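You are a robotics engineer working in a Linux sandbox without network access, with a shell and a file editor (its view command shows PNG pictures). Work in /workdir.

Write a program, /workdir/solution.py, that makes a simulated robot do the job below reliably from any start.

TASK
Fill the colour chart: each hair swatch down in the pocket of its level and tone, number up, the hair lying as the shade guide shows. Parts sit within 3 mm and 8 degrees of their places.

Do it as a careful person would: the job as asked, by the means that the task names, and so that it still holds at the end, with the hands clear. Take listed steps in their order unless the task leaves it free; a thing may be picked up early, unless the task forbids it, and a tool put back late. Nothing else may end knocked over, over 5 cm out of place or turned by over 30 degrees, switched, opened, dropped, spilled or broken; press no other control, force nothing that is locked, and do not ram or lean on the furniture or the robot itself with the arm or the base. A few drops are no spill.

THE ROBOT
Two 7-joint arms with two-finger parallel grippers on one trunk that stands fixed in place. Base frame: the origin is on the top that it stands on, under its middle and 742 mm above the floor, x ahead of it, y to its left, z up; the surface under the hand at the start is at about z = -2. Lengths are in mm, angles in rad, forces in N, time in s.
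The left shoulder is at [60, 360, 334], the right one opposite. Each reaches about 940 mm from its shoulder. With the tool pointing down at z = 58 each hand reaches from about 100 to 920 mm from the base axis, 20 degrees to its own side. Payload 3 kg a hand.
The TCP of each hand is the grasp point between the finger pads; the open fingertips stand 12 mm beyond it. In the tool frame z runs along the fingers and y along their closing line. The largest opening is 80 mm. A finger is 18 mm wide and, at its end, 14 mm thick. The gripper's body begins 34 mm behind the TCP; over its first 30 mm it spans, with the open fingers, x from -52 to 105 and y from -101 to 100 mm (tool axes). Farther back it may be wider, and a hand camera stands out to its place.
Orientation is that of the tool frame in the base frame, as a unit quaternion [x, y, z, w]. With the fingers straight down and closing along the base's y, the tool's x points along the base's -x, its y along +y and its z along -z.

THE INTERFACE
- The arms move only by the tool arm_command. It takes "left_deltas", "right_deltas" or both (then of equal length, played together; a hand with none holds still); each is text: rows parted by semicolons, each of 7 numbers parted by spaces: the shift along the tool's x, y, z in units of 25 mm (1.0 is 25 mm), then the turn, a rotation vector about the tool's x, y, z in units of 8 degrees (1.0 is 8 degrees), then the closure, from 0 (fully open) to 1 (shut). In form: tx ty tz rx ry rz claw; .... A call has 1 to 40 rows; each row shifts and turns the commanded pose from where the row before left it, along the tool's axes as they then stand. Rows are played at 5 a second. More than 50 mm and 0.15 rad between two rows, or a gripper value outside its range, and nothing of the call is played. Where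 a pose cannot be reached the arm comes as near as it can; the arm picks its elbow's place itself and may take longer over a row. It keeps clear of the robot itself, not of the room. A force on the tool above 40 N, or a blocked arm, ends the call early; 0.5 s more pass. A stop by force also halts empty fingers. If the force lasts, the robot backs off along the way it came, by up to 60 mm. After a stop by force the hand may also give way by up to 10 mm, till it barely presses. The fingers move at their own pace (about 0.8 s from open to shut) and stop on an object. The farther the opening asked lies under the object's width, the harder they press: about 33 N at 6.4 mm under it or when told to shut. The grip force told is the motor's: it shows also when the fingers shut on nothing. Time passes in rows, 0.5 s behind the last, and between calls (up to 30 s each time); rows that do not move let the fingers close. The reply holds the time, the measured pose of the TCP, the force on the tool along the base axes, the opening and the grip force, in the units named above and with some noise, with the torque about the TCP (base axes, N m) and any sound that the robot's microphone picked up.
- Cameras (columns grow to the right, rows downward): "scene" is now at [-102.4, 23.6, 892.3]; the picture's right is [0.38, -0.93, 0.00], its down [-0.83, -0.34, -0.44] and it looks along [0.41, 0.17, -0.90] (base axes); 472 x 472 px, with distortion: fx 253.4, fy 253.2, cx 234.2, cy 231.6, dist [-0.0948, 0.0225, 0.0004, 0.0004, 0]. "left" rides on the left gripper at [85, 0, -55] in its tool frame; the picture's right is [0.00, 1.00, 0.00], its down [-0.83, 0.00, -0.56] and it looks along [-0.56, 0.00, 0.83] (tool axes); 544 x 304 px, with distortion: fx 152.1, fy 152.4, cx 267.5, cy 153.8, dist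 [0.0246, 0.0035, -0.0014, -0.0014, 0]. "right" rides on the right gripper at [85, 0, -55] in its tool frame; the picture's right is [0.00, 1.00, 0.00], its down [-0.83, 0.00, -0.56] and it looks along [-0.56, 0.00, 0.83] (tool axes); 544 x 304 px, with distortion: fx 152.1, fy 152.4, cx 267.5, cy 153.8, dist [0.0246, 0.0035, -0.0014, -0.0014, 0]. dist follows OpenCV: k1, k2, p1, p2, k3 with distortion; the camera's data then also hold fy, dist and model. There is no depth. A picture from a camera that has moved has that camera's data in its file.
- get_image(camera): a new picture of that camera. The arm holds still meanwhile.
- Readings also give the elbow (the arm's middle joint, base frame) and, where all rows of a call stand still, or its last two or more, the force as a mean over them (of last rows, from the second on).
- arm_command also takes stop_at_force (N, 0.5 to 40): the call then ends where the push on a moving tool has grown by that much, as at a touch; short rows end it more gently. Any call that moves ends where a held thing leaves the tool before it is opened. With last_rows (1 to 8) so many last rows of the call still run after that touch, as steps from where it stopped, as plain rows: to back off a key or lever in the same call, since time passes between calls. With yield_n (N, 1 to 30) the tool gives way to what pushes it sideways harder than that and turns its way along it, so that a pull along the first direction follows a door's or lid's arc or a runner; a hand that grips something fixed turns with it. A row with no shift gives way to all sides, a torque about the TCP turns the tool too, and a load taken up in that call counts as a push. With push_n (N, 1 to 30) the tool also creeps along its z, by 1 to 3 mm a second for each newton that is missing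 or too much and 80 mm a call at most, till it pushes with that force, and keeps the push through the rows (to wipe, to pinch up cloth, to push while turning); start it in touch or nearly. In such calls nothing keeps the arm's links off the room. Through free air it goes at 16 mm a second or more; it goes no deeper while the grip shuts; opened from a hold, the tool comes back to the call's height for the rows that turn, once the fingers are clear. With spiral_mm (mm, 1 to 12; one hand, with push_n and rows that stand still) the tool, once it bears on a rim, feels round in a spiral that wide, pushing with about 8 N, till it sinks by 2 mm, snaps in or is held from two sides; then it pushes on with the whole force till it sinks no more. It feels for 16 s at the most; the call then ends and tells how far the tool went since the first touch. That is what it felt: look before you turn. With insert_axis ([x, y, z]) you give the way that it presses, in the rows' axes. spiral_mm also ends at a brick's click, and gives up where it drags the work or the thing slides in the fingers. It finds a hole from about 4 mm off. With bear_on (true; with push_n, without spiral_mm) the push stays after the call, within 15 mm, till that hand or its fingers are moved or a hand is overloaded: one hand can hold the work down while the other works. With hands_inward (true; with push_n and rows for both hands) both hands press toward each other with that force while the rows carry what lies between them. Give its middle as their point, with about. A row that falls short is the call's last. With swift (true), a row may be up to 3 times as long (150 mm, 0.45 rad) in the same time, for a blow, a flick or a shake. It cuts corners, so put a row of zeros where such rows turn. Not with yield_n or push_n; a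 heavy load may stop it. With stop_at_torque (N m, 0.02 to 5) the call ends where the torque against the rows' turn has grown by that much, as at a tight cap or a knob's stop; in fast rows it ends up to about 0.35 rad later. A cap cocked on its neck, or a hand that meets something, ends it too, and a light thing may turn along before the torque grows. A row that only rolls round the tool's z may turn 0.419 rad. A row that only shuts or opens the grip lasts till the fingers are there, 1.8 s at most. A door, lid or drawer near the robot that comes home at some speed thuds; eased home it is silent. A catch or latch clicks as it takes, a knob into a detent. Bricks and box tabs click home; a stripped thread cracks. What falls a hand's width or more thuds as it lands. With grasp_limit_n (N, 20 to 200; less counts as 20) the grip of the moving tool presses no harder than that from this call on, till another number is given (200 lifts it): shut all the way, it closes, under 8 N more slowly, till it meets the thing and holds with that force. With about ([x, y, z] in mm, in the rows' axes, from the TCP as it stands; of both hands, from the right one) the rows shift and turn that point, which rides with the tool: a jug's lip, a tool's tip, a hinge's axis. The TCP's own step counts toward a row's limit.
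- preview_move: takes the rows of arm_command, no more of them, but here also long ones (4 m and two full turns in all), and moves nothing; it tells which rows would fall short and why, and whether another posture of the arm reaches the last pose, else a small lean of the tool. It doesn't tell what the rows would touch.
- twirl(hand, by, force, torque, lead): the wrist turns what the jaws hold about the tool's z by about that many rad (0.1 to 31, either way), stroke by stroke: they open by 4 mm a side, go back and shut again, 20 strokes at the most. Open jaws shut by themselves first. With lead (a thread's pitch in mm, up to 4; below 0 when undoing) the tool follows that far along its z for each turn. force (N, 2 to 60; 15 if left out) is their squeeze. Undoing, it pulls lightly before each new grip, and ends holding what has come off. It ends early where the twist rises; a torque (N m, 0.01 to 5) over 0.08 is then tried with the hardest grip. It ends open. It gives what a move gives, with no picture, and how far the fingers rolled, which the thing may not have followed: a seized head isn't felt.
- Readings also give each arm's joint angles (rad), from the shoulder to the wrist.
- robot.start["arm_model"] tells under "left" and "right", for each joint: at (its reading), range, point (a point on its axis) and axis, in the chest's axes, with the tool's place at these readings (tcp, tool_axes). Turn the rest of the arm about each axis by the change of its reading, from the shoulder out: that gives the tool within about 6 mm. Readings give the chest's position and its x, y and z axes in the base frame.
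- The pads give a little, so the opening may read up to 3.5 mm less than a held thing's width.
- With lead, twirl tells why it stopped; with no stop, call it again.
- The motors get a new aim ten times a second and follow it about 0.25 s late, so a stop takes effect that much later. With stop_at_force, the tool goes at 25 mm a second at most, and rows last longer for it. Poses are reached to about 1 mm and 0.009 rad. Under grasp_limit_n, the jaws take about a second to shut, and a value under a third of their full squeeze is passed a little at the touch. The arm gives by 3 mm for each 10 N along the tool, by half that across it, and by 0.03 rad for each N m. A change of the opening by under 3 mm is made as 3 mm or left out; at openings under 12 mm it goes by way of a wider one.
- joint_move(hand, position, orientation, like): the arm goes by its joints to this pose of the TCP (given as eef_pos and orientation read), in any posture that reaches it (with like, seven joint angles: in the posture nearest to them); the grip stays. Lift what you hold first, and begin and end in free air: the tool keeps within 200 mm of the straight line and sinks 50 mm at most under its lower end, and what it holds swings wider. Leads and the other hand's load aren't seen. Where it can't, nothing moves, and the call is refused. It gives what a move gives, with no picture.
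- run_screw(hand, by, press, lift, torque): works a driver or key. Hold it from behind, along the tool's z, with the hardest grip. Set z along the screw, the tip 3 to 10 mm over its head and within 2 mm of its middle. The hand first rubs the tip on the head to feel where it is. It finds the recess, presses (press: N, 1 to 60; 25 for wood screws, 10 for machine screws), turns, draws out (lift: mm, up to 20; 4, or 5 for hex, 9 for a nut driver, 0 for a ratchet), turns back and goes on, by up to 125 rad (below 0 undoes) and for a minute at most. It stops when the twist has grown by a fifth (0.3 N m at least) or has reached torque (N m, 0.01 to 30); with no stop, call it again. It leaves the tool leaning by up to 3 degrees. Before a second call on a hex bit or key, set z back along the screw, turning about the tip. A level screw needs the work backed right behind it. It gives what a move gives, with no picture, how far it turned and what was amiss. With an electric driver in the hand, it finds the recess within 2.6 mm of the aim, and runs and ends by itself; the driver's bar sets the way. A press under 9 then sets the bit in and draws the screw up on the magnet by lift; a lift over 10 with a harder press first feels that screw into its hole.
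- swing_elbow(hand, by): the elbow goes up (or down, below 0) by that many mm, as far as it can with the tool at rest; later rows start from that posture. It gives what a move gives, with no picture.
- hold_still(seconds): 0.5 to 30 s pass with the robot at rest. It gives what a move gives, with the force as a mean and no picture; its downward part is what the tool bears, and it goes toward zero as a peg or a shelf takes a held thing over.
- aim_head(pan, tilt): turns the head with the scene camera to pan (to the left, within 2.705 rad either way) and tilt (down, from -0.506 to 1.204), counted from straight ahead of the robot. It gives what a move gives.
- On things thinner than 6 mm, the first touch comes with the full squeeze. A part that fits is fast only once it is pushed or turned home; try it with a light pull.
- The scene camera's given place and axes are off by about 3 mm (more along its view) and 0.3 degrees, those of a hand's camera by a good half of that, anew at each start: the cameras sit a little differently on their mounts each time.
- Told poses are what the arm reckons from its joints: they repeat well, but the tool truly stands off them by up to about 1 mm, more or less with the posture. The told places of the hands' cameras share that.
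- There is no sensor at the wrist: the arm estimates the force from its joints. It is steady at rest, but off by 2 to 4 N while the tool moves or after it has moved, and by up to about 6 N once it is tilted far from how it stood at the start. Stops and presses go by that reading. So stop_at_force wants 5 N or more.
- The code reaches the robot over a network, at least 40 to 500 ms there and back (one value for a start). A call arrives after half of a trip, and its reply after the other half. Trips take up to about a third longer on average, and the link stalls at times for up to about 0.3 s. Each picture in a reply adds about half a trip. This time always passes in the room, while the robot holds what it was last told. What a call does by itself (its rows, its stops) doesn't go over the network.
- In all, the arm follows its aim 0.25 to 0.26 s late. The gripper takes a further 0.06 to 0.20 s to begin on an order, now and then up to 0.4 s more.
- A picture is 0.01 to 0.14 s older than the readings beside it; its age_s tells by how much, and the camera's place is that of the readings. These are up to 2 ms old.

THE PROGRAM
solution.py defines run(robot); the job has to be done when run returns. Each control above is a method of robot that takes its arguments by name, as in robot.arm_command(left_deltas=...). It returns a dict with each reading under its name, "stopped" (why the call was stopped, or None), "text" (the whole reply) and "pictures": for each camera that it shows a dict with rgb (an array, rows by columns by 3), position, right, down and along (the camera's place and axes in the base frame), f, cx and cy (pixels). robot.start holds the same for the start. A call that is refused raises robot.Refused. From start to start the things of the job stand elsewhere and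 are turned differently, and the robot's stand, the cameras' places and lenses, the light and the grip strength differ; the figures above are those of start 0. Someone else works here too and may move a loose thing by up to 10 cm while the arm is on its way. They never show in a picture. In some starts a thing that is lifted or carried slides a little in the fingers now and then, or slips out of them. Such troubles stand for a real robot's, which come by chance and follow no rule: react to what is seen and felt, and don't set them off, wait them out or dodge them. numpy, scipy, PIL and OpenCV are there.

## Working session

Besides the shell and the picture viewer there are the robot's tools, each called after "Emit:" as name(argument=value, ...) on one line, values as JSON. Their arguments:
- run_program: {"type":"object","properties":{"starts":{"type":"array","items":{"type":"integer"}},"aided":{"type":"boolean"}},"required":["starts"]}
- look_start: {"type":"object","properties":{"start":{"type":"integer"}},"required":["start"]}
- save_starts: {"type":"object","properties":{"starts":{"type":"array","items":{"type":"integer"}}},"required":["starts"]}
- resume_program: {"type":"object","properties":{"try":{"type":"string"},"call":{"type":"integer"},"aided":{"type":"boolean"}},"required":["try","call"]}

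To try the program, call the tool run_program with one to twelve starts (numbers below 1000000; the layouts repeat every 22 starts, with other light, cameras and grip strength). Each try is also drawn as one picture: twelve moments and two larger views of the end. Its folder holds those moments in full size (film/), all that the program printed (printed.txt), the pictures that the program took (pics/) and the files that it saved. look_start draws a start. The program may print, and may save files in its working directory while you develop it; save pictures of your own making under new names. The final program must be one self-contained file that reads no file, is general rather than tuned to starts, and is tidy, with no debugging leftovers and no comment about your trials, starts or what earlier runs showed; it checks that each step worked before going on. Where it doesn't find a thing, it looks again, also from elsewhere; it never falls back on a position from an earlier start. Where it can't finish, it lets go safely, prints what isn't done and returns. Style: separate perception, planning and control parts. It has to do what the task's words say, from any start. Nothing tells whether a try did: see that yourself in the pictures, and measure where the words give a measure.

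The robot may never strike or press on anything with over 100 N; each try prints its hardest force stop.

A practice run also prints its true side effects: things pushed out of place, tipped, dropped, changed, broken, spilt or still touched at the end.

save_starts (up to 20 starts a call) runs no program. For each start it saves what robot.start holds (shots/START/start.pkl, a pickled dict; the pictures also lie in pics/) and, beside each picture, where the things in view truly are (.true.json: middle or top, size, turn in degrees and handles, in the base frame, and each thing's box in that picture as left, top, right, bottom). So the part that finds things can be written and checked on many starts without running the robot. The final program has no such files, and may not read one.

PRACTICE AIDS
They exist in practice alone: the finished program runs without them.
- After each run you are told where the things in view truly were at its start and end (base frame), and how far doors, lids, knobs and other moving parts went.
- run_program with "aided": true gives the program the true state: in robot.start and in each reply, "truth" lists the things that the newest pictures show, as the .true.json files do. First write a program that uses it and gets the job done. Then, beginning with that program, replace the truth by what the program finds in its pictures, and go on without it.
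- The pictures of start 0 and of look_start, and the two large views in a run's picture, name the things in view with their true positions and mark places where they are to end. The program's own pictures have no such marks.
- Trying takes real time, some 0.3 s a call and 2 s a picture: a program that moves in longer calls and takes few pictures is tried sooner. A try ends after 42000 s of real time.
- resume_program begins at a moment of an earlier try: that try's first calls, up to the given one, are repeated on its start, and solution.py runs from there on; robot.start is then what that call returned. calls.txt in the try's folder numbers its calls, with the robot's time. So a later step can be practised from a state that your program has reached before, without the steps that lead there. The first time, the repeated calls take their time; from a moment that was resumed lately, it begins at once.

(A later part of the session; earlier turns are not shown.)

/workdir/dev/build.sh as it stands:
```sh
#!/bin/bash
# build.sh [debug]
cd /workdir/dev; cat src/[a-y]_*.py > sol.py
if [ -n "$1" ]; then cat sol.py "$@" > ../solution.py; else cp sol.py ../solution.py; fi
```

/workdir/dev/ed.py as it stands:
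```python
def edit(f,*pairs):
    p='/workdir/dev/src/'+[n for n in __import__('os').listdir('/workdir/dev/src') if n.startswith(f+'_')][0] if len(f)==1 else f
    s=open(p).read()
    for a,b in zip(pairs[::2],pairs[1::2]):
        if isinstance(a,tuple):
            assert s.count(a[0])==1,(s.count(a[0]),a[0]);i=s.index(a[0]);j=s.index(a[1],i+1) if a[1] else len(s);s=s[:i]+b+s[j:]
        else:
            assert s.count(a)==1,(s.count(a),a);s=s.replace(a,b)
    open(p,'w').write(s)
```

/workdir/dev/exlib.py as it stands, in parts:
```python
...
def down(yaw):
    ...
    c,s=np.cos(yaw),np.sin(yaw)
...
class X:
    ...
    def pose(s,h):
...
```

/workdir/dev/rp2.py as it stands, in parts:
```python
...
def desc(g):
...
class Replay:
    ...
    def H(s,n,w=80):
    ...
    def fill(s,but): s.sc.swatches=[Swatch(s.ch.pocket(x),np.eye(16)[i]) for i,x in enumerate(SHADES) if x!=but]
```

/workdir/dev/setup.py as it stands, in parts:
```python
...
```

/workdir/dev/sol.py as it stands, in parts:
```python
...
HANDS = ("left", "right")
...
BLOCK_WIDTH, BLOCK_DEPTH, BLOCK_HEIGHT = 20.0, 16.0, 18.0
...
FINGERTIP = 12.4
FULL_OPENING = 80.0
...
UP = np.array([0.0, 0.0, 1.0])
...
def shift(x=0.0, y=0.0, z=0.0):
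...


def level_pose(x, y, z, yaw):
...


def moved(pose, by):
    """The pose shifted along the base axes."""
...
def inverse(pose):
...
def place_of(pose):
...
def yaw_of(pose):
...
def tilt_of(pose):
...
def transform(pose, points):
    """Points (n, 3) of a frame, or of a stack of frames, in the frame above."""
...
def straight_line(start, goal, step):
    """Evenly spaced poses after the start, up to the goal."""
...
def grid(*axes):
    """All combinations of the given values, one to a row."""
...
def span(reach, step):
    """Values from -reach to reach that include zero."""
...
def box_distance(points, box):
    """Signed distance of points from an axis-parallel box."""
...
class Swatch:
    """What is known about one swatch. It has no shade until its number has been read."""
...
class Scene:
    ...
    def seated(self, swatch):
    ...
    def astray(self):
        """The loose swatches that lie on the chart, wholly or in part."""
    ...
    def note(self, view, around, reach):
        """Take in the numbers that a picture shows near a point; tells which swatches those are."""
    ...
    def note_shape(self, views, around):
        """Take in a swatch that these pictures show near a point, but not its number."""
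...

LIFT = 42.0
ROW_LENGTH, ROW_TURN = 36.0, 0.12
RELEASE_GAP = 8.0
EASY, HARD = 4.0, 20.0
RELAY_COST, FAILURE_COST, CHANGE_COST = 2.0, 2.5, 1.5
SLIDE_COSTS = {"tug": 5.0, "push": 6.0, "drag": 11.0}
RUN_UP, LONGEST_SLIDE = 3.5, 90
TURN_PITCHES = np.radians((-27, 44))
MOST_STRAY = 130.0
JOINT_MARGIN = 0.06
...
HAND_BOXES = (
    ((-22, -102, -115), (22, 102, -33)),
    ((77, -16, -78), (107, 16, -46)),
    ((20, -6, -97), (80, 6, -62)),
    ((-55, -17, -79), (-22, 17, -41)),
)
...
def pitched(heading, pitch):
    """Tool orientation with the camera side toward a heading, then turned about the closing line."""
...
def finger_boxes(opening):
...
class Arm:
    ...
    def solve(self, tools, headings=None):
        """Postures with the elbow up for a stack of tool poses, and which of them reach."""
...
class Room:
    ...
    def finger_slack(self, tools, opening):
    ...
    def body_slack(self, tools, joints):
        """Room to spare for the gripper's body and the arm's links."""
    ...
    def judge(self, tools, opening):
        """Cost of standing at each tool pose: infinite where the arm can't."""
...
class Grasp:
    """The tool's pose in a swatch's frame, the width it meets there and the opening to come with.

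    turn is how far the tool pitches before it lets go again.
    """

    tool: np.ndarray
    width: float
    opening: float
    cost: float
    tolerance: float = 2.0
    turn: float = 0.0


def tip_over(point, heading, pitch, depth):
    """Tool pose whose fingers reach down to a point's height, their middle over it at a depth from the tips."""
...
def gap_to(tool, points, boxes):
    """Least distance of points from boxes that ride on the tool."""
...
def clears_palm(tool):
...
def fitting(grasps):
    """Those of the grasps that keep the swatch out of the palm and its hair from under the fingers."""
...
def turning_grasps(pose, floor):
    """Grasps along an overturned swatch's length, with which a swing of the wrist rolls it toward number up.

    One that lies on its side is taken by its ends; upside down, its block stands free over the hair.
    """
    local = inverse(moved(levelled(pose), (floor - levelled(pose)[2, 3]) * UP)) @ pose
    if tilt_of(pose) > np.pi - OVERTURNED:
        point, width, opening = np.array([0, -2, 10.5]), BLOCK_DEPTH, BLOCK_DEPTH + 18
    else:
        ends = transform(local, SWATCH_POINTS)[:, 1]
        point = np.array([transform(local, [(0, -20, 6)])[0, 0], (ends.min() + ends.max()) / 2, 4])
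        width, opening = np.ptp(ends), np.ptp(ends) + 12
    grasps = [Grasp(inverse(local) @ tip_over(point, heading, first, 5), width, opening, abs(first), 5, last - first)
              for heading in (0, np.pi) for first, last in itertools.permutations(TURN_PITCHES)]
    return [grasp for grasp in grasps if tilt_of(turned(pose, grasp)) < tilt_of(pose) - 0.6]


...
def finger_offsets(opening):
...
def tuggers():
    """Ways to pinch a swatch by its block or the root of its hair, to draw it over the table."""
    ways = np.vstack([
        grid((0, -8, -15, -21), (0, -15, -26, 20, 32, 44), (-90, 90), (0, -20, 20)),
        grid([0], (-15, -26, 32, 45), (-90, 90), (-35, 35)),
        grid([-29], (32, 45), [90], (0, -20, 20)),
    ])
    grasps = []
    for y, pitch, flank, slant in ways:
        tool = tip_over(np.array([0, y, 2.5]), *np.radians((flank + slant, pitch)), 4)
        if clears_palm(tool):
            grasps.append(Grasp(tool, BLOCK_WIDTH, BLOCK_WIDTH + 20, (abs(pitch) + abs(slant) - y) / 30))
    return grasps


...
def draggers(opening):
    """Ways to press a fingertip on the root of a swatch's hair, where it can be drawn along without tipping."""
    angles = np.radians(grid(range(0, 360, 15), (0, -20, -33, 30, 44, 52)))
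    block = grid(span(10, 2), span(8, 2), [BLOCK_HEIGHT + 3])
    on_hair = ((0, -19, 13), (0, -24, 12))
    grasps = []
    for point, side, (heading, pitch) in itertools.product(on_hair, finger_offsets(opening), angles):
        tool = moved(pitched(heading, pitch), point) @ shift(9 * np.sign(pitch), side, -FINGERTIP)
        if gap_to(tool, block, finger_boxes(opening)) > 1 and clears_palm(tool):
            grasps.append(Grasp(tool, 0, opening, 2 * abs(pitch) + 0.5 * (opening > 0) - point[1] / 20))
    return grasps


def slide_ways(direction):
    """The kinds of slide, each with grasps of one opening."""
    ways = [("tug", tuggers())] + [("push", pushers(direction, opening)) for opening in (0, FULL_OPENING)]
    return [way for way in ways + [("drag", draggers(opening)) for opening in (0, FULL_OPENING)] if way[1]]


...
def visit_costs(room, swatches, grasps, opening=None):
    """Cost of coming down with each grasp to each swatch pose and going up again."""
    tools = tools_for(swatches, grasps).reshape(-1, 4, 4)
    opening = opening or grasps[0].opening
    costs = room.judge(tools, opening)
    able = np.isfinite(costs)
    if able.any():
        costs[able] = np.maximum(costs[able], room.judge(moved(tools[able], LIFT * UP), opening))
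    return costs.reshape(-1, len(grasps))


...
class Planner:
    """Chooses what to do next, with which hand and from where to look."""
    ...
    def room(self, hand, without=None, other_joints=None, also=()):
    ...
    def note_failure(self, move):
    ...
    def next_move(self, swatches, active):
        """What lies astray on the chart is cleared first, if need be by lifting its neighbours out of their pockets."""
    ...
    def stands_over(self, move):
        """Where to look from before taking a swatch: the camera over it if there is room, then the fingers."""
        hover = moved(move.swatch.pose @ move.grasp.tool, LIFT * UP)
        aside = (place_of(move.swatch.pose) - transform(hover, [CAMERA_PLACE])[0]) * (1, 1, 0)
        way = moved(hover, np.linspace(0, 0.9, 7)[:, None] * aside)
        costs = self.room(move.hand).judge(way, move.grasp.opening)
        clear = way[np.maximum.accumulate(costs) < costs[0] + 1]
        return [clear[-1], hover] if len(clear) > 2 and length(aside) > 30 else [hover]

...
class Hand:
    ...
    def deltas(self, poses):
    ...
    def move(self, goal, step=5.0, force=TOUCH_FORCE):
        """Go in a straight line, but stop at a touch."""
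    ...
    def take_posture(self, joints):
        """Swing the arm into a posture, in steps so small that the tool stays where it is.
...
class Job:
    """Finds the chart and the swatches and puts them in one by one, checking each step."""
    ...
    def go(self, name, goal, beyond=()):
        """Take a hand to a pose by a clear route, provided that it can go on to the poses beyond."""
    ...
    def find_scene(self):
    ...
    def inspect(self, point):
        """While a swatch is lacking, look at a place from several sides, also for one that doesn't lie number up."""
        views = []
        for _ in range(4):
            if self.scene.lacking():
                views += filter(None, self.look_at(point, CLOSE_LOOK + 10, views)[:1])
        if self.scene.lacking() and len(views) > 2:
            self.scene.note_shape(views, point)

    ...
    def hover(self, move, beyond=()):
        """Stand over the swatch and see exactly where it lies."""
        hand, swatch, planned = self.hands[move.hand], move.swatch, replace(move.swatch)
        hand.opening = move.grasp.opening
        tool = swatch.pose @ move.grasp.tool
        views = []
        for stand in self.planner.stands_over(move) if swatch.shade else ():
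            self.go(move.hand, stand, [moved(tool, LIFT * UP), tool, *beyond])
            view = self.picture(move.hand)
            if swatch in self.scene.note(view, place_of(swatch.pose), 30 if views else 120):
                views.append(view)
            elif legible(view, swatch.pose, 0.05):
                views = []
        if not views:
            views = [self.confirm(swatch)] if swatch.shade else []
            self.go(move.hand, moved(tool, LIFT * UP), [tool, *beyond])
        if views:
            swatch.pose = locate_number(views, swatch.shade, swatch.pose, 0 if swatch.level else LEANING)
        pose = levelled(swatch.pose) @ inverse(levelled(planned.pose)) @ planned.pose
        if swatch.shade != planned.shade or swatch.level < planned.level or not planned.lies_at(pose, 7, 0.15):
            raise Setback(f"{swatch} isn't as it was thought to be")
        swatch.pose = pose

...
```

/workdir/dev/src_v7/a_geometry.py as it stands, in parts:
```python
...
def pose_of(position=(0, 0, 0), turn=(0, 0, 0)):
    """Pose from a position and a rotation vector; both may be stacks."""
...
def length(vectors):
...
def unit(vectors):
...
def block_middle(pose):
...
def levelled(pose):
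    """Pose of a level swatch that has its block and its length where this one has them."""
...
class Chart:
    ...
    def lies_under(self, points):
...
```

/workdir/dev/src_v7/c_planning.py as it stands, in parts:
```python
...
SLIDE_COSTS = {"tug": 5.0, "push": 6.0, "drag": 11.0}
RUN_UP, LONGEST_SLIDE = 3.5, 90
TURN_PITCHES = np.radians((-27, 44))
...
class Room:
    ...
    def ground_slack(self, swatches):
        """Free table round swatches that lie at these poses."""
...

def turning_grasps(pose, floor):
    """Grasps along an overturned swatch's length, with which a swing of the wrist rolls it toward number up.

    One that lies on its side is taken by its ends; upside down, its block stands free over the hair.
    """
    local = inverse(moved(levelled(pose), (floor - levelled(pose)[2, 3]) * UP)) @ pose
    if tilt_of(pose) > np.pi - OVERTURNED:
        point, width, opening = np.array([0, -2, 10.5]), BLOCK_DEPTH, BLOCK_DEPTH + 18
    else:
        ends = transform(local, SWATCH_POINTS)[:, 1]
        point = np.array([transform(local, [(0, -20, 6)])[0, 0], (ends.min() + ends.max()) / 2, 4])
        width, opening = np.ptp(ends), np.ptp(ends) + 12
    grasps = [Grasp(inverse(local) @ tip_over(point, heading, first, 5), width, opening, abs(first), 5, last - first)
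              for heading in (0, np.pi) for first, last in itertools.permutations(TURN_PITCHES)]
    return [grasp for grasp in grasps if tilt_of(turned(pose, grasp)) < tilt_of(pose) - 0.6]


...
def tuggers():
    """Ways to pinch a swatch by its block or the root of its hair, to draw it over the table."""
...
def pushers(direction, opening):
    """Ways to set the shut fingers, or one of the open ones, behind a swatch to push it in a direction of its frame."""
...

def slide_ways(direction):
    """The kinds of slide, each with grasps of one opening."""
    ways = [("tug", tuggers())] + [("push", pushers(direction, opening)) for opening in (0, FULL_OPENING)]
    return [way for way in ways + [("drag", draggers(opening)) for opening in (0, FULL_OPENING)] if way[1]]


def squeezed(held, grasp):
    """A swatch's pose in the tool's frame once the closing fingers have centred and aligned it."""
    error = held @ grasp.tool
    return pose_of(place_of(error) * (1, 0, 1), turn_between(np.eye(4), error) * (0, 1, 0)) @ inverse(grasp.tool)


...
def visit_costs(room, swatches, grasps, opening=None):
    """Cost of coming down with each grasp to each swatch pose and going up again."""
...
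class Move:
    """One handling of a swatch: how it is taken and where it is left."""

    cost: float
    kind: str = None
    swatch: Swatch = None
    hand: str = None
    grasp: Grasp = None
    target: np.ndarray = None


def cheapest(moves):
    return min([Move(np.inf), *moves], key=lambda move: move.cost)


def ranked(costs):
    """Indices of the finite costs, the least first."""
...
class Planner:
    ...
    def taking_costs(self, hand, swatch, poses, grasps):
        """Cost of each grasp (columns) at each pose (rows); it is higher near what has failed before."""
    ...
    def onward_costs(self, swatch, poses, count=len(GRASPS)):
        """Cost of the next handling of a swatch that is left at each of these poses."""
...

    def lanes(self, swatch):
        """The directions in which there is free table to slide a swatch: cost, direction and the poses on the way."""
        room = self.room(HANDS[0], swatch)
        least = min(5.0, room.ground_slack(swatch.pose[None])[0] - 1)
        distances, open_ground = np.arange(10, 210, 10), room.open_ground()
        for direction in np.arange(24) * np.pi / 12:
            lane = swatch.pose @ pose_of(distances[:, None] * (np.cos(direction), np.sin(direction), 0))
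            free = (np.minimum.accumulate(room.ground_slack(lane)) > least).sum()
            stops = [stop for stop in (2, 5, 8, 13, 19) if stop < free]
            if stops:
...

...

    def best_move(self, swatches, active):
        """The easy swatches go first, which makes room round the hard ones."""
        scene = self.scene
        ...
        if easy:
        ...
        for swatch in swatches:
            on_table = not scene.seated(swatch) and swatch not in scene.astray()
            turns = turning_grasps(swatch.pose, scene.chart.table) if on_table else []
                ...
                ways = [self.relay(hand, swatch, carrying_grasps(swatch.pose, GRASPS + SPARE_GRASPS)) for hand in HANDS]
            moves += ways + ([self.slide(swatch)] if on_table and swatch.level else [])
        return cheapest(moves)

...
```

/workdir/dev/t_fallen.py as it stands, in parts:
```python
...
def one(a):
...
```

```bash
cd /workdir/dev; grep -n -A7 'def levelled' src/*.py; python - <<'EOF'
from ed import edit
edit('c',
'TURN_PITCHES = np.radians((-27, 44))\n','TURN_PITCHES, MIDDLE_PITCHES = np.radians((-27, 44)), np.radians((-14, 0, 12, 28))\n',
'RELAY_COST, FAILURE_COST, CHANGE_COST = 2.0, 2.5, 1.5','RELAY_COST, FAILURE_COST, CHANGE_COST, PART_TURN_COST = 2.0, 2.5, 1.5, 5.0',
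('    grasps = [Grasp(inverse(local) @ tip_over(point, heading, first, 5)','    return [grasp for grasp in grasps if tilt_of(turned'),
'''    grasps = []
    for heading, first, last in itertools.product((0, np.pi), [*TURN_PITCHES, *MIDDLE_PITCHES], TURN_PITCHES):
        tool = inverse(local) @ tip_over(point, heading, first, 5)
        cost = abs(first) + PART_TURN_COST * (first in MIDDLE_PITCHES)
        grasps.append(Grasp(tool, width, opening, cost, tolerance=5, turn=last - first))
''',
'''    turn is how far the tool pitches before it lets go again.
''','''    turn is how far the tool pitches before it lets go again, lift the height that it comes down from.
''',
'    turn: float = 0.0\n','    turn: float = 0.0\n    lift: float = LIFT\n',
'LIFT = 42.0\n','LIFT, LOW_LIFT = 42.0, 20.0\n',
'on_hair = ((0, -19, 13), (0, -24, 12))','on_hair = ((0, -19, 13), (0, -24, 12), (0, -29, 10.5))',
'''            grasps.append(Grasp(tool, 0, opening, 2 * abs(pitch) + 0.5 * (opening > 0) - point[1] / 20))''',
'''            grasps.append(Grasp(tool, 0, opening, 2 * abs(pitch) + 0.5 * (opening > 0) - point[1] / 20, lift=LOW_LIFT))''',
'''    return [way for way in ways + [("drag", draggers(opening)) for opening in (0, FULL_OPENING)] if way[1]]''',
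'''    ways += [("drag", draggers(opening)) for opening in (0, FULL_OPENING / 2, FULL_OPENING)]
    return [way for way in ways if way[1]]''',
'room.judge(moved(tools[able], LIFT * UP), opening))','room.judge(moved(tools[able], grasps[0].lift * UP), opening))',
'hover = moved(move.swatch.pose @ move.grasp.tool, LIFT * UP)','hover = moved(move.swatch.pose @ move.grasp.tool, move.grasp.lift * UP)',
)
edit('e',
'''        views = []
        for stand in self.planner.stands_over(move) if swatch.shade else ():
            self.go(move.hand, stand, [moved(tool, LIFT * UP), tool, *beyond])''',
'''        above, views = moved(tool, move.grasp.lift * UP), []
        for stand in self.planner.stands_over(move) if swatch.shade else ():
            self.go(move.hand, stand, [above, tool, *beyond])''',
'self.go(move.hand, moved(tool, LIFT * UP), [tool, *beyond])','self.go(move.hand, above, [tool, *beyond])',
)
EOF
./build.sh; export OMP_NUM_THREADS=1 OPENBLAS_NUM_THREADS=1; python t_fallen.py 0 '[(9,5),(10,0),(13,0),(14,0),(14,4),(15,1),(20,0)]'; cat > tmp5.py <<'EOF'
from rp2 import *
r=Replay('035_start2437',17);r.fill('10.1');sc,pl=r.sc,r.pl
sc.note_shape([r.H(n,32) for n in ('364_right','367_right','370_right','374_right')],np.array([496,-25,10]))
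w=sc.swatches[-1];m=pl.next_move(sc.swatches,None);print(m.kind,m.hand,'%.1f'%m.cost,desc(m.grasp),(place_of(m.target)-place_of(w.pose)).round())
r=Replay('035_start2440',20);r.fill('8.1');sc,pl=r.sc,r.pl
sc.note(r.H('601_right'),np.array([80,253,10]),60);w=sc.swatches[-1];print(w,place_of(w.pose),np.degrees(yaw_of(w.pose)))
for k in range(12):
    t=time.time();m=pl.next_move(sc.swatches,None);room=pl.room(m.hand,w);T=(w.pose@m.grasp.tool)[None]
    print(m.kind,m.hand,'%.1f'%m.cost,desc(m.grasp),(place_of(m.target)-place_of(w.pose)).round(),room.body_slack(T,room.arm.solve(T)[0]),'%.1fs'%(time.time()-t));pl.note_failure(m)
EOF
python tmp5.py
```

```text
src/a_geometry.py:174:def levelled(pose):
src/a_geometry.py-175-    """Pose of a level swatch that has its block and its length where this one has them."""
src/a_geometry.py-176-    along = pose[:2, 1] if abs(pose[2, 1]) < 0.85 else pose[:2, 0]
src/a_geometry.py-177-    return level_pose(*block_middle(pose) - BLOCK_MIDDLE, np.arctan2(-along[0], along[1]))
src/a_geometry.py-178-
src/a_geometry.py-179-
src/a_geometry.py-180-@dataclass
src/a_geometry.py-181-class Table:
9 5 side [ 99. -33.] 141 chart [   5. -229.] -128 ['None']
10 0 side [501. -98.] -17 chart [ 79. 136.] 78 ['relay/-39', 'relay/44', 'relay/71', 'insert']
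13 0 side [ 220. -326.] -168 chart [ 195. -221.] -91 ['None']
14 0 side [447.  21.] 126 chart [ 42. 140.] -110 ['None']
14 4 side [ 10. -94.] 13 chart [ 379. -161.] 137 ['None']
15 1 side [  30. -163.] 117 chart [ 123. -349.] -152 ['None']
20 0 side [481.  10.] 26 chart [-45. 148.] 105 ['relay/58', 'relay/-71', 'insert']
Counter({('side', False): 5, ('side', True): 2})
relay right 10.0 h-179 p-65 op68 t-55 at[-10. -20.   9.] [-56. 160.  -0.]
swatch 8.1 [ 79.95 253.3   -8.73] -71.16102885081908
drag left 18.0 h150 p52 op80 t0 at[27. 19. 28.] [ 81. -40.   0.] [1.3] 9.8s
drag left 18.2 h-165 p52 op40 t0 at[ 11. -48.  27.] [ 81. -40.   0.] [2.89] 1.3s
drag left 19.3 h180 p52 op80 t0 at[  4. -70.  27.] [ 88. -17.   0.] [3.64] 1.3s
drag left 19.8 h150 p52 op80 t0 at[27. 19. 28.] [ 81. -40.   0.] [1.3] 1.3s
drag left 20.3 h-165 p52 op40 t0 at[ 11. -48.  27.] [ 81. -40.   0.] [2.89] 1.3s
drag left 21.3 h180 p52 op80 t0 at[  4. -75.  25.] [ 88. -17.   0.] [2.14] 1.3s
drag left 21.5 h150 p52 op80 t0 at[27. 19. 28.] [ 81. -40.   0.] [1.3] 1.4s
drag left 22.3 h-165 p52 op40 t0 at[ 11. -48.  27.] [ 81. -40.   0.] [2.89] 1.3s
drag left 23.2 h180 p52 op80 t0 at[  4. -75.  25.] [ 88. -17.   0.] [2.14] 1.6s
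drag left 23.3 h150 p52 op80 t0 at[27. 19. 28.] [ 81. -40.   0.] [1.3] 1.7s
drag left 24.2 h-165 p52 op40 t0 at[ 11. -48.  27.] [ 81. -40.   0.] [2.89] 2.1s
drag left 25.0 h150 p52 op80 t0 at[27. 19. 28.] [ 81. -40.   0.] [1.3] 2.1s
```

```bash
cd /workdir/dev; cat > tmp3.py <<'EOF'
from rp2 import *
r=Replay('035_start2440',20);r.fill('8.1');sc,pl=r.sc,r.pl
w=Swatch(level_pose(80.5,253.5,sc.chart.table,np.radians(-71)),np.eye(16)[2]);sc.swatches.append(w)
block = grid(span(10, 2), span(8, 2), [BLOCK_HEIGHT + 3])
G=[]
for op in (0,40,80):
  for point, side, (h, p) in itertools.product(((0,-19,13),(0,-24,12),(0,-29,10.5),(0,-35,8.4)), finger_offsets(op), grid(range(0,360,5),(40,44,48,52))):
    tool = moved(pitched(*np.radians((h,p))), point) @ shift(9 * np.sign(p), side, -FINGERTIP)
    if gap_to(tool, block, finger_boxes(op)) > 1 and clears_palm(tool): G.append(('drag',op,h,p,point[1],side,tool))
for hand in HANDS:
  room=pl.room(hand,w);out=[]
  for op in (0,40,80):
    g=[x for x in G if x[1]==op];T=w.pose@np.array([x[-1] for x in g]);S=[];C=[]
    for t in (T,moved(T,LOW_LIFT*UP)):
        J,ok=room.arm.solve(t);B=room.feet
        f=np.min([(box_distance(transform(inverse(t),B[:,:3]),b)-B[:,3]).min(-1) for b in [*HAND_BOXES,*finger_boxes(op)]],0)
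        S.append(np.where(ok,f,-99));C.append(room.judge(t,op))
    S=np.min(S,0);C=np.max(C,0)
    out+=[(S[i],C[i],g[i][:6],J[i]) for i in range(len(g)) if np.isfinite(C[i])]
  print(hand,len(out))
  for key in sorted({(o[2][4],o[2][3],o[2][1]) for o in out}):
    print(*key,' '.join('h%d:%.0f'%(o[2][2],o[0]) for o in out if (o[2][4],o[2][3],o[2][1])==key))
EOF
python tmp3.py; grep -h '^R ' ../runs/019_*/printed.txt | grep -i -v tug | cut -c1-170 | grep -i 'press\|drag\|hair' | head -24
```

```text
left 35
-35 48.0 40 h190:1 h195:4 h120:1
-35 48.0 80 h180:5 h185:5 h190:5
-35 52.0 40 h175:1 h180:3 h185:5 h190:6 h195:6 h200:1
-35 52.0 80 h180:6 h110:0
-29 48.0 40 h195:0
-29 48.0 80 h180:3 h185:2 h190:2 h195:2 h200:2
-29 52.0 40 h185:1 h190:3 h195:3 h200:3
-29 52.0 80 h180:4
-24 48.0 80 h180:1
-24 52.0 40 h190:1 h195:1 h200:1
-24 52.0 80 h180:2 h200:1 h205:1 h150:1
-19 52.0 80 h175:1 h150:1
right 0
R hair y-19 p-33 h14 op80 d164 mode1 dz2.5 dz2.0 F7 went 60 aside 0 turn -0
R hair y-31 p0 h102 op0 d-16 mode0 dz3.1 dz0.6 F-1 went 5 aside 2 turn -3
R hair y-31 p-33 h-125 op0 d113 mode1 dz-0.1 dz-0.3 F6 went 60 aside -1 turn 0
R hair y-31 p44 h120 op80 d134 mode0 dz-1.8 dz-2.3 F9 went 61 aside 3 turn 7
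R hair y-31 p-20 h-31 op80 d75  swatch 8.3 isn't where it was thought to be
R hair y-25 p-20 h106 op80 d-42 mode1 dz-0.3 dz-2.2 F2 went 3 aside -1 turn 2
R hair y-19 p-20 h65 op80 d11 mode1 dz-0.0 dz-0.7 F8 went 60 aside 1 turn -1
R hair y-25 p-33 h-25 op80 d-22 mode0 dz1.7 dz0.2 F0 went 7 aside -1 turn 1
R hair y-25 p-33 h-22 op80 d-97 mode0 dz1.3 dz-1.0 F-0 went -1 aside 0 turn -1
R hair y-19 p30 h2 op80 d-147 mode1 dz2.4 dz2.1 F7 went 61 aside -0 turn 0
R hair y-31 p30 h127 op80 d23 mode0 dz-1.0 dz-4.3 F1 went 6 aside 2 turn 5
R hair y-19 p-20 h127 op80 d110 mode0 dz0.1 dz-0.4 F5 went 62 aside 2 turn 9
R hair y-25 p-33 h137 op80 d-96 mode1 dz-8.1 dz-11.7 F2 went -23 aside -1 turn -2
R hair y-31 p-20 h178 op0 d68 mode0 dz3.8 dz2.9 F3 went 59 aside 1 turn -1
R hair y-31 p44 h5 op80 d-33 mode1 dz1.5 dz0.9 F8 went 59 aside -2 turn 0
R hair y-31 p52 h3 op80 d-85 mode1 dz-7.8 dz-9.8 F4 went 14 aside 3 turn 3
R hair y-19 p0 h8 op80 d83 mode1 dz2.0 dz1.6 F8 went 58 aside 1 turn -0
R hair y-19 p52 h-175 op80 d48 mode0 dz0.4 dz-0.3 F11 went 60 aside -1 turn -0
R hair y-25 p-33 h2 op80 d-175 mode0 dz2.2 dz1.7 F7 went 58 aside -0 turn -0
R hair y-19 p52 h154 op80 d67 mode1 dz1.0 dz-0.1 F9 went 55 aside 3 turn 2
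R hair y-25 p44 h136 op80 d0 mode0 dz0.6 dz-2.0 F-1 went 4 aside 0 turn -3
R hair y-19 p44 h-114 op80 d-11 mode0 dz-4.5 dz-4.7 F10 went 65 aside 11 turn 2
R hair y-25 p-20 h83 op80 d94 mode1 dz-3.8 dz-3.8 F9 went 56 aside -1 turn 0
R hair y-25 p44 h-48 op80 d15 mode0 dz0.1 dz-1.1 F-1 went 4 aside -0 turn -0
```

```bash
cd /workdir/dev; cat > ex13.py <<'EOF'
def _fc(s):
    s.find_scene();pl=s.planner
    w=Swatch(level_pose(80.5,253.5,-7,np.radians(-71)),np.eye(16)[2]-1);s.scene.swatches.append(w)
    hand=s.hands['left'];hand.opening=80;Z={-19:13,-24:12,-29:10.5,-35:8.4}
    def T(y,p,op,h,side): return w.pose@moved(pitched(*np.radians((h,p))),(0,y,Z[y]))@shift(9,side*(op/2+6),-FINGERTIP)
    C=[(-19,52,80,150,1),(-24,52,80,150,1),(-24,52,80,180,-1),(-29,52,80,180,-1),(-29,48,80,190,-1),(-35,48,80,185,-1),(-35,52,80,180,-1),(-29,44,80,190,-1),(-35,44,80,180,-1),(-24,52,40,195,-1),(-29,52,40,195,-1),(-35,52,40,195,-1)]
    for c in C:
        hand.opening=c[2];t0=T(*c)
        s.go('left',moved(t0,(50,-25,50)));hand.take_posture(s.arms['left'].solve(hand.tool[None])[0][0]);out=[]
        for lift in (0,20,42):
          ok=None
          for d in (-4,-2,0,2,4,6,8,10):
            t=moved(t0,(0,d,0));H=moved(t,lift*UP)
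            P=np.vstack([straight_line(hand.aim,H,15),straight_line(H,t,7)]);x=s.robot.r.preview_move(**hand.deltas(P))['text']
            if 'fall short' in x: break
            ok=d
          out.append((ok,x.split('(')[1][7:40] if '(' in x else ''))
        print('R',c,place_of(t0).round(),out)
    print(' '*600)
Job.fill_chart=_fc
Job.park=lambda s,n=None:None
EOF
./build.sh dbg.py res.py ex13.py
```

```text
(no output)
```

Emit:
resume_program(try="035_start2440", call=553)

```text
start 2440: the program ran to its end; ended at 1056 s after 220 calls; force stops 0; side effects: none; picture: runs/038_start2440/film.png
truly, at the start (base frame, mm): hair swatch middle [485.0, -15.0, 2.0], turned -143.0 degrees; hair swatch middle [411.0, -235.0, 2.0], turned 66.0 degrees; hair swatch middle [62.0, 247.0, 2.0], turned -71.0 degrees; hair swatch middle [157.0, -232.0, 2.0], turned 110.0 degrees; hair swatch middle [216.0, 143.0, 2.0], turned -20.0 degrees; hair swatch middle [349.0, -376.0, 2.0], turned 83.0 degrees; hair swatch middle [489.0, -460.0, 2.0], turned 163.0 degrees; hair swatch middle [378.0, 205.0, 2.0], turned -175.0 degrees; hair swatch middle [209.0, 319.0, 2.0], turned 78.0 degrees; hair swatch middle [143.0, 246.0, 2.0], turned 127.0 degrees; hair swatch middle [362.0, -302.0, 2.0], turned 97.0 degrees; hair swatch middle [92.0, 71.0, 2.0], turned -63.0 degrees; hair swatch middle [308.0, -443.0, 2.0], turned -81.0 degrees; hair swatch middle [358.0, 328.0, 2.0], turned 118.0 degrees; hair swatch middle [506.0, -221.0, 2.0], turned 107.0 degrees; hair swatch middle [430.0, 137.0, 2.0], turned 81.0 degrees
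truly, at the end (base frame, mm): hair swatch middle [414.0, 19.0, 12.0], turned -80.0 degrees; hair swatch middle [421.0, -26.0, 12.0], turned -81.0 degrees; hair swatch middle [62.0, 247.0, 2.0], turned -71.0 degrees; hair swatch middle [438.0, -117.0, 12.0], turned -80.0 degrees; hair swatch middle [345.0, 8.0, 12.0], turned -81.0 degrees; hair swatch middle [354.0, -38.0, 12.0], turned -80.0 degrees; hair swatch middle [362.0, -84.0, 12.0], turned -81.0 degrees; hair swatch middle [370.0, -128.0, 12.0], turned -80.0 degrees; hair swatch middle [277.0, -5.0, 12.0], turned -81.0 degrees; hair swatch middle [285.0, -50.0, 12.0], turned -80.0 degrees; hair swatch middle [293.0, -96.0, 12.0], turned -79.0 degrees; hair swatch middle [301.0, -140.0, 12.0], turned -80.0 degrees; hair swatch middle [209.0, -17.0, 12.0], turned -80.0 degrees; hair swatch middle [217.0, -63.0, 12.0], turned -80.0 degrees; hair swatch middle [225.0, -108.0, 12.0], turned -81.0 degrees; hair swatch middle [233.0, -153.0, 12.0], turned -80.0 degrees
"the arm would meet the robot's bo"), (-2, "the arm would meet the robot's bo"), (-4, "the arm would meet the robot's bo")]
R (-24, 52, 80, 150, 1) [102. 233.  20.] [(8, "the arm would meet the robot's bo"), (0, "the arm would meet the robot's bo"), (0, "the arm would meet the robot's bo")]
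1022.8    posture left [ 65.9 201.8  69.5] 0.141 -> 0.061 0.01 
R (-24, 52, 80, 180, -1) [ 16. 227.  20.] [(8, "the arm would meet the robot's bo"), (-2, "the arm would meet the robot's bo"), (-2, "the arm would meet the robot's bo")]
R (-29, 52, 80, 180, -1) [ 11. 225.  18.] [(10, ''), (0, "the arm would meet the robot's bo"), (0, "the arm would meet the robot's bo")]
R (-29, 48, 80, 190, -1) [ 14. 219.  18.] [(10, ''), (0, "the arm would meet the robot's bo"), (0, "the arm would meet the robot's bo")]
R (-35, 48, 80, 185, -1) [  7. 220.  16.] [(10, ''), (2, "the arm would meet the robot's bo"), (2, "the arm would meet the robot's bo")]
R (-35, 52, 80, 180, -1) [  5. 223.  16.] [(10, ''), (2, "the arm would meet the robot's bo"), (2, "the arm would meet the robot's bo")]
R (-29, 44, 80, 190, -1) [ 14. 220.  19.] [(10, ''), (-2, "the arm would meet the robot's bo"), (0, "the arm would meet the robot's bo")]
1043.5    posture left [ 54.6 200.   66.8] 0.119 -> 0.119 0.01 
R (-35, 44, 80, 180, -1) [  5. 225.  17.] [(10, ''), (2, "the arm would meet the robot's bo"), (2, "the arm would meet the robot's bo")]
R (-24, 52, 40, 195, -1) [ 39. 228.  20.] [(8, "the arm would meet the robot's bo"), (-2, "the arm would meet the robot's bo"), (-2, "the arm would meet the robot's bo")]
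R (-29, 52, 40, 195, -1) [ 34. 226.  18.] [(10, ''), (0, "the arm would meet the robot's bo"), (0, "the arm would meet the robot's bo")]
R (-35, 52, 40, 195, -1) [ 28. 224.  16.] [(10, ''), (2, "the arm would meet the robot's bo"), (2, "the arm would meet the robot's bo")]
                                                                                                                                                                                                                                                                                                                                                                                                                                                                                                                                                                                                                        
Not in their pockets: 8.1.
cpu 3 pics 0
```

```bash
cd /workdir/dev; grep -v posture\ left ../runs/038_start2440/printed.txt | sed "s/the arm would meet the robot's b[a-z]*/BODY/g" | cut -c1-230
```

```text
R (-19, 52, 80, 150, 1) [107. 234.  21.] [(4, "BODY"), (-2, "BODY"), (-4, "BODY")]
R (-24, 52, 80, 150, 1) [102. 233.  20.] [(8, "BODY"), (0, "BODY"), (0, "BODY")]
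R (-24, 52, 80, 180, -1) [ 16. 227.  20.] [(8, "BODY"), (-2, "BODY"), (-2, "BODY")]
R (-29, 52, 80, 180, -1) [ 11. 225.  18.] [(10, ''), (0, "BODY"), (0, "BODY")]
R (-29, 48, 80, 190, -1) [ 14. 219.  18.] [(10, ''), (0, "BODY"), (0, "BODY")]
R (-35, 48, 80, 185, -1) [  7. 220.  16.] [(10, ''), (2, "BODY"), (2, "BODY")]
R (-35, 52, 80, 180, -1) [  5. 223.  16.] [(10, ''), (2, "BODY"), (2, "BODY")]
R (-29, 44, 80, 190, -1) [ 14. 220.  19.] [(10, ''), (-2, "BODY"), (0, "BODY")]
R (-35, 44, 80, 180, -1) [  5. 225.  17.] [(10, ''), (2, "BODY"), (2, "BODY")]
R (-24, 52, 40, 195, -1) [ 39. 228.  20.] [(8, "BODY"), (-2, "BODY"), (-2, "BODY")]
R (-29, 52, 40, 195, -1) [ 34. 226.  18.] [(10, ''), (0, "BODY"), (0, "BODY")]
R (-35, 52, 40, 195, -1) [ 28. 224.  16.] [(10, ''), (2, "BODY"), (2, "BODY")]
                                                                                                                                                                                                                                      
Not in their pockets: 8.1.
cpu 3 pics 0
```

```bash
cd /workdir/dev; cp src_v7/c_planning.py src_v7/e_job.py src/; grep -n -A14 'def lies_under' src/a_geometry.py; python - <<'EOF'
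from ed import edit
edit('c',
'TURN_PITCHES = np.radians((-27, 44))\n','TURN_PITCHES, MIDDLE_PITCHES = np.radians((-27, 44)), np.radians((-14, 0, 12, 28))\n',
'RELAY_COST, FAILURE_COST, CHANGE_COST = 2.0, 2.5, 1.5','RELAY_COST, FAILURE_COST, CHANGE_COST, PART_TURN_COST = 2.0, 2.5, 1.5, 5.0',
'RUN_UP, LONGEST_SLIDE = 3.5, 90','RUN_UP, SLANT, LONGEST_SLIDE = 3.5, 25.0, 90',
('    grasps = [Grasp(inverse(local) @ tip_over(point, heading, first, 5)','    return [grasp for grasp in grasps if tilt_of(turned'),
'''    grasps = []
    for heading, first, last in itertools.product((0, np.pi), [*TURN_PITCHES, *MIDDLE_PITCHES], TURN_PITCHES):
        tool = inverse(local) @ tip_over(point, heading, first, 5)
        cost = abs(first) + PART_TURN_COST * (first in MIDDLE_PITCHES)
        grasps.append(Grasp(tool, width, opening, cost, tolerance=5, turn=last - first))
''',
'def turning_grasps(pose, floor):','''def grounded(pose, floor):
    """Pose of a level swatch that stands on the floor where this one lies."""
    return moved(levelled(pose), (floor - levelled(pose)[2, 3]) * UP)


def turning_grasps(pose, floor):''',
'local = inverse(moved(levelled(pose), (floor - levelled(pose)[2, 3]) * UP)) @ pose','local = inverse(grounded(pose, floor)) @ pose',
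'on_hair = ((0, -19, 13), (0, -24, 12))','on_hair = ((0, -19, 13), (0, -24, 12), (0, -29, 10.5))',
('def slide_ways(direction):','def squeezed'),
'''def slide_ways(direction, level):
    """The kinds of slide, each with grasps of one opening. Only a level swatch can be dragged."""
    ways = [("tug", tuggers())] + [("push", pushers(direction, opening)) for opening in (0, FULL_OPENING)]
    ways += [("drag", draggers(opening)) for opening in (0, FULL_OPENING) if level]
    return [way for way in ways if way[1]]


''',
'''    target: np.ndarray = None
''','''    target: np.ndarray = None

    def above(self):
        """The tool's pose before it comes down. For a drag it comes in slantwise, from over the free lane."""
        aside = SLANT * unit(place_of(self.target) - place_of(self.swatch.pose)) if self.kind == "drag" else 0
        return moved(self.swatch.pose @ self.grasp.tool, LIFT * UP + aside)
''',
'hover = moved(move.swatch.pose @ move.grasp.tool, LIFT * UP)','hover = move.above()',
('    def lanes(self, swatch):','    def best_move'),
'''    def lanes(self, swatch, ground):
        """The directions in which there is free table to slide a swatch: cost, direction and the poses on the way.

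        These are the poses of a level swatch that starts at the ground pose.
        """
        room, attitude = self.room(HANDS[0], swatch), inverse(ground) @ swatch.pose
        least = min(5.0, room.ground_slack(ground[None])[0] - 1)
        distances, open_ground = np.arange(10, 210, 10), room.open_ground()
        for direction in np.arange(24) * np.pi / 12:
            lane = ground @ pose_of(distances[:, None] * (np.cos(direction), np.sin(direction), 0))
            free = (np.minimum.accumulate(room.ground_slack(lane)) > least).sum()
            stops = [stop for stop in (2, 5, 8, 13, 19) if stop < free]
            if stops:
                swerved = (lane[stops, None] @ level_pose(0, -10, 0, span(0.6, 0.6)) @ shift(y=10)).reshape(-1, 4, 4)
                costs = self.onward_costs(swatch, swerved @ attitude, 6).reshape(len(stops), -1).mean(1) / 2
                costs += length(place_of(lane[stops, None]) - open_ground).min(1) / 20 + distances[stops] / 70
                yield costs.min(), direction, lane[:min(stops[costs.argmin()] + 1, LONGEST_SLIDE // 10)]

    def slide(self, swatch):
        """Tug, push or drag the swatch toward where it can be taken."""
        best = Move(np.inf)
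        ground = swatch.pose if swatch.level else grounded(swatch.pose, self.scene.chart.table)
        attitude = inverse(ground) @ swatch.pose

        @functools.cache
        def best_starts(hand, grasps):
            costs = self.taking_costs(hand, swatch, ground, grasps)[0]
            return {grasps[i]: costs[i] for i in ranked(costs)[:8]}

        for cost, direction, lane in sorted(self.lanes(swatch, ground), key=lambda lane: lane[0]):
            for (kind, grasps), hand in itertools.product(slide_ways(direction, swatch.level), HANDS):
                starts = cost + SLIDE_COSTS[kind] < best.cost and best_starts(hand, tuple(grasps))
                if starts:
                    ways = visit_costs(self.room(hand, swatch), lane[::-2], list(starts)).max(0)
                    for (grasp, start), way in zip(starts.items(), ways):
                        total = cost + SLIDE_COSTS[kind] + 0.7 * start + 0.3 * way
                        grasp = replace(grasp, tool=inverse(attitude) @ grasp.tool)
                        best = cheapest([best, Move(total, kind, swatch, hand, grasp, lane[-1] @ attitude)])
        return best

''',
'on_table = not scene.seated(swatch) and swatch not in scene.astray()','on_table = not scene.chart.lies_under([block_middle(swatch.pose)])[0]',
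'''            moves += ways + ([self.slide(swatch)] if on_table and swatch.level else [])
''','''            if on_table and (swatch.level or cheapest(ways).kind is None):
                ways.append(self.slide(swatch))
            moves += ways
''',
)
edit('e',
'''        views = []
        for stand in self.planner.stands_over(move) if swatch.shade else ():
            self.go(move.hand, stand, [moved(tool, LIFT * UP), tool, *beyond])''',
'''        above, views = move.above(), []
        for stand in self.planner.stands_over(move) if swatch.shade else ():
            self.go(move.hand, stand, [above, tool, *beyond])''',
'self.go(move.hand, moved(tool, LIFT * UP), [tool, *beyond])','self.go(move.hand, above, [tool, *beyond])',
)
EOF
./build.sh; python lint.py; export OMP_NUM_THREADS=1 OPENBLAS_NUM_THREADS=1; python t_fallen.py 0 '[(9,5),(10,0),(13,0),(14,0),(14,4),(15,1),(20,0)]'; python tmp5.py
```

```text
222:    def lies_under(self, points):
223-        local = transform(inverse(self.pose), points) * (1, 1, 0)
224-        return box_distance(local + UP, BOARD_BOX) < 0
225-
226-    def floor(self, points):
227-        """Height of the board or the table under each point."""
228-        return self.table + BOARD_HEIGHT * self.lies_under(points)
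229-
230-
unused def run
long lines 0 of 2281
9 5 side [ 99. -33.] 141 chart [   5. -229.] -128 ['push', 'relay', 'relay/71', 'insert']
10 0 side [501. -98.] -17 chart [ 79. 136.] 78 ['relay/-39', 'relay/44', 'relay/71', 'insert']
13 0 side [ 220. -326.] -168 chart [ 195. -221.] -91 ['push', 'relay/44', 'relay/71', 'insert']
14 0 side [447.  21.] 126 chart [ 42. 140.] -110 ['None']
14 4 side [ 10. -94.] 13 chart [ 379. -161.] 137 ['tug', 'relay/-71', 'insert']
15 1 side [  30. -163.] 117 chart [ 123. -349.] -152 ['tug', 'relay/44', 'relay/-71', 'insert']
20 0 side [481.  10.] 26 chart [-45. 148.] 105 ['relay/58', 'relay/-71', 'insert']
Counter({('side', True): 6, ('side', False): 1})
relay right 10.0 h-179 p-65 op68 t-55 at[-10. -20.   9.] [-56. 160.  -0.]
swatch 8.1 [ 79.95 253.3   -8.73] -71.16102885081908
drag left 18.1 h150 p52 op80 t0 at[27. 19. 28.] [ 81. -40.   0.] [1.3] 9.3s
drag left 18.9 h180 p52 op80 t0 at[  4. -70.  27.] [ 88. -17.   0.] [3.64] 1.2s
drag left 19.9 h150 p52 op80 t0 at[27. 19. 28.] [ 81. -40.   0.] [1.3] 1.2s
drag left 20.7 h180 p52 op80 t0 at[  4. -70.  27.] [ 88. -17.   0.] [3.64] 1.2s
drag left 21.6 h150 p52 op80 t0 at[27. 19. 28.] [ 81. -40.   0.] [1.3] 1.3s
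drag left 22.4 h180 p52 op80 t0 at[  4. -70.  27.] [ 88. -17.   0.] [3.64] 1.3s
drag left 23.4 h150 p52 op80 t0 at[27. 19. 28.] [ 81. -40.   0.] [1.3] 1.5s
drag left 24.2 h180 p52 op80 t0 at[  4. -70.  27.] [ 88. -17.   0.] [3.64] 1.9s
drag left 25.1 h150 p52 op80 t0 at[27. 19. 28.] [ 81. -40.   0.] [1.3] 1.8s
drag left 25.8 h180 p52 op80 t0 at[  4. -75.  25.] [ 88. -17.   0.] [2.14] 1.7s
drag left 26.9 h150 p52 op80 t0 at[27. 19. 28.] [ 81. -40.   0.] [1.3] 1.7s
drag left 27.6 h180 p52 op80 t0 at[  4. -70.  27.] [ 88. -17.   0.] [3.64] 1.7s
```

```bash
cd /workdir/dev; cat > tmp3.py <<'EOF'
import t_fallen as T
from setup import *
nm=Planner.next_move
def f(pl,ws,a):
    w=ws[0];sc=pl.scene;g=grounded(w.pose,sc.chart.table);room=pl.room('left',w)
    print('guide',place_of(inverse(sc.chart.pose)@sc.guide),'slack',room.ground_slack(g[None]),[(round(c,1),np.degrees(d).round(),len(l)) for c,d,l in pl.lanes(w,g)])
    for gr in fitting(turning_grasps(w.pose,sc.chart.table)):
        t=(w.pose@gr.tool)[None];print(np.degrees(gr.turn).round(),room.finger_slack(t,gr.opening),room.body_slack(t,room.arm.solve(t)[0]))
    return nm(pl,ws,a)
Planner.next_move=f
T.one((14,0))
EOF
python tmp3.py; python mkres.py 035_start2440 20 8.1; ./build.sh dbg.py res.py
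```

```text
guide [-88.27 182.16   0.  ] slack [3.13] []
-71.0 [-2.76] [-53.65]
-39.0 [-3.99] [-7.53]
-55.0 [-1.65] [-23.23]
71.0 [-1.77] [-70.14]
58.0 [-3.54] [-53.03]
44.0 [-5.71] [-30.67]
{'left': array([ 0.85, -0.  ,  0.64]), 'right': array([ 0.41, -0.22, -2.18])} [342.99 -63.68  -6.14]
```

Emit:
resume_program(try="035_start2440", call=553)

```text
start 2440: the program ran to its end; ended at 1537 s after 244 calls; force stops 0; side effects: none; picture: runs/039_start2440/film.png
truly, at the start (base frame, mm): hair swatch middle [485.0, -15.0, 2.0], turned -143.0 degrees; hair swatch middle [411.0, -235.0, 2.0], turned 66.0 degrees; hair swatch middle [62.0, 247.0, 2.0], turned -71.0 degrees; hair swatch middle [157.0, -232.0, 2.0], turned 110.0 degrees; hair swatch middle [216.0, 143.0, 2.0], turned -20.0 degrees; hair swatch middle [349.0, -376.0, 2.0], turned 83.0 degrees; hair swatch middle [489.0, -460.0, 2.0], turned 163.0 degrees; hair swatch middle [378.0, 205.0, 2.0], turned -175.0 degrees; hair swatch middle [209.0, 319.0, 2.0], turned 78.0 degrees; hair swatch middle [143.0, 246.0, 2.0], turned 127.0 degrees; hair swatch middle [362.0, -302.0, 2.0], turned 97.0 degrees; hair swatch middle [92.0, 71.0, 2.0], turned -63.0 degrees; hair swatch middle [308.0, -443.0, 2.0], turned -81.0 degrees; hair swatch middle [358.0, 328.0, 2.0], turned 118.0 degrees; hair swatch middle [506.0, -221.0, 2.0], turned 107.0 degrees; hair swatch middle [430.0, 137.0, 2.0], turned 81.0 degrees
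truly, at the end (base frame, mm): hair swatch middle [414.0, 19.0, 12.0], turned -80.0 degrees; hair swatch middle [421.0, -26.0, 12.0], turned -81.0 degrees; hair swatch middle [429.0, -71.0, 12.0], turned -80.0 degrees; hair swatch middle [438.0, -117.0, 12.0], turned -80.0 degrees; hair swatch middle [345.0, 8.0, 12.0], turned -81.0 degrees; hair swatch middle [354.0, -38.0, 12.0], turned -80.0 degrees; hair swatch middle [362.0, -84.0, 12.0], turned -81.0 degrees; hair swatch middle [370.0, -128.0, 12.0], turned -80.0 degrees; hair swatch middle [277.0, -5.0, 12.0], turned -81.0 degrees; hair swatch middle [285.0, -50.0, 12.0], turned -80.0 degrees; hair swatch middle [293.0, -96.0, 12.0], turned -79.0 degrees; hair swatch middle [301.0, -140.0, 12.0], turned -80.0 degrees; hair swatch middle [209.0, -17.0, 12.0], turned -80.0 degrees; hair swatch middle [217.0, -63.0, 12.0], turned -80.0 degrees; hair swatch middle [225.0, -108.0, 12.0], turned -81.0 degrees; hair swatch middle [233.0, -153.0, 12.0], turned -80.0 degrees
 0.621 -> 0.639 0.66 
1427.1    posture right [ 323.2 -220.5  394.2] -0.321 -> -0.148 -0.16 
1428.3    posture right [ 323.2 -220.5  394.2] -0.148 -> 0.016 0.0 
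1431.5    posture right [ 368.5 -391.2  493.7] -0.239 -> -0.117 -0.12 
1432.6    posture right [ 368.5 -391.2  493.7] -0.117 -> -0.009 0.0 
1439.9    STOP #185 stopped in row 15 (left hand): the force on the tool changed by as much as was asked; the commanded pose now lies on the row's lin [15.4, 221.6, 19.3] [-1.3, 0.4, 1.4] 79.4
1450.8    read  0.3s
1450.8 #188 look [171. 243.   2.] 0 
1453.1    read 8.1(0.99/1.3/1.1) 1.5s
1453.1 #191 RELAY 8.1 right cost 5.5 [169.9 242.8  -6.2] -67.1 h0 p-12 op32 turn0 [230.2 238.3  -6.1] -90.0
1470.3    read 8.1(0.94/1.1/0.4) 0.7s
1476.0    grip 14.8
1479.2    STOP #202 stopped in row 16 (right hand): the force on the tool changed by as much as was asked; the commanded pose now lies on the row's li [230.9, 237.1, 22.0] [-0.2, 0.4, 0.2] 14.8
1485.4    read 8.1(0.96/1.1/0.6) 0.3s
1485.4 #205 INSERT 8.1 right cost 0.0 [229.8 237.1  -5.3] -90.3 h-90 p0 
1489.6    read 8.1(0.99/2.4/4.1) 1.0s
1492.3    read 8.1(0.98/1.2/1.1) 0.4s
1497.8    grip 19.4
1502.4    held [-1.01 -0.51 -0.47] [-1.79  0.3  -1.49] [0.52] [0.96] 
1502.4    pocket [-1.18 -0.36  0.48]
1508.2    STOP #222 stopped in row 7 (right hand): the force on the tool changed by as much as was asked; the commanded pose now lies on the row's lin [448.0, -68.3, 23.2] [0.0, 1.4, -0.7] 19.4
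1510.3    seat True [ 0.22 -0.43  0.26] F [ 0.   1.4 -0.7] 19.4
1512.6    read 8.1(0.98/1.3/1.2) 0.3s
1512.6 #225 look [433.  22.  13.] 0 
1515.1    read 6.1(0.99/1.7/2.8) 8.1(0.99/1.5/2.1) 10.1(0.98/1.3/1.1) 4.1(0.99/1.9/7.0) 1.7s
1515.1 #228 look [365.  10.  13.] 0 
1518.7    read 8.1(0.97/1.0/0.5) 6.1(0.98/1.1/0.7) 4.1(0.99/1.1/1.8) 6.3(0.99/1.7/2.7) 8.3(0.98/1.5/1.5) 4.3(0.99/1.9/6.7) 10.3(0.98/1.3/1.2) 2.3s
1518.7 #231 look [297.  -2.  12.] 0 
1522.9    read 8.3(0.97/1.0/0.5) 6.3(0.98/1.1/0.9) 8.4(0.99/1.5/2.0) 4.3(0.99/1.2/1.8) 6.4(0.99/1.7/2.6) 4.4(0.99/1.9/8.0) 10.4(0.99/1.3/2.4) 2.0s
1522.9 #234 look [229. -13.  12.] 0 
1526.7    read 8.4(0.97/1.0/0.4) 6.4(0.98/1.1/0.5) 6.6(0.99/1.7/2.5) 8.6(0.98/1.5/1.7) 4.4(0.99/1.2/1.9) 10.6(0.98/1.3/1.9) 4.6(0.99/1.9/6.7) 2.0s
1532.3    posture right [ 350.9 -296.8  392. ] -0.36 -> -0.195 -0.18 
1533.5    posture right [ 350.9 -296.8  392. ] -0.195 -> 0.003 0.0 
1536.2    posture right [ 368.1 -392.   493.8] -0.148 -> -0.005 0.0 
All swatches are in their pockets.
cpu 127 pics 38
```

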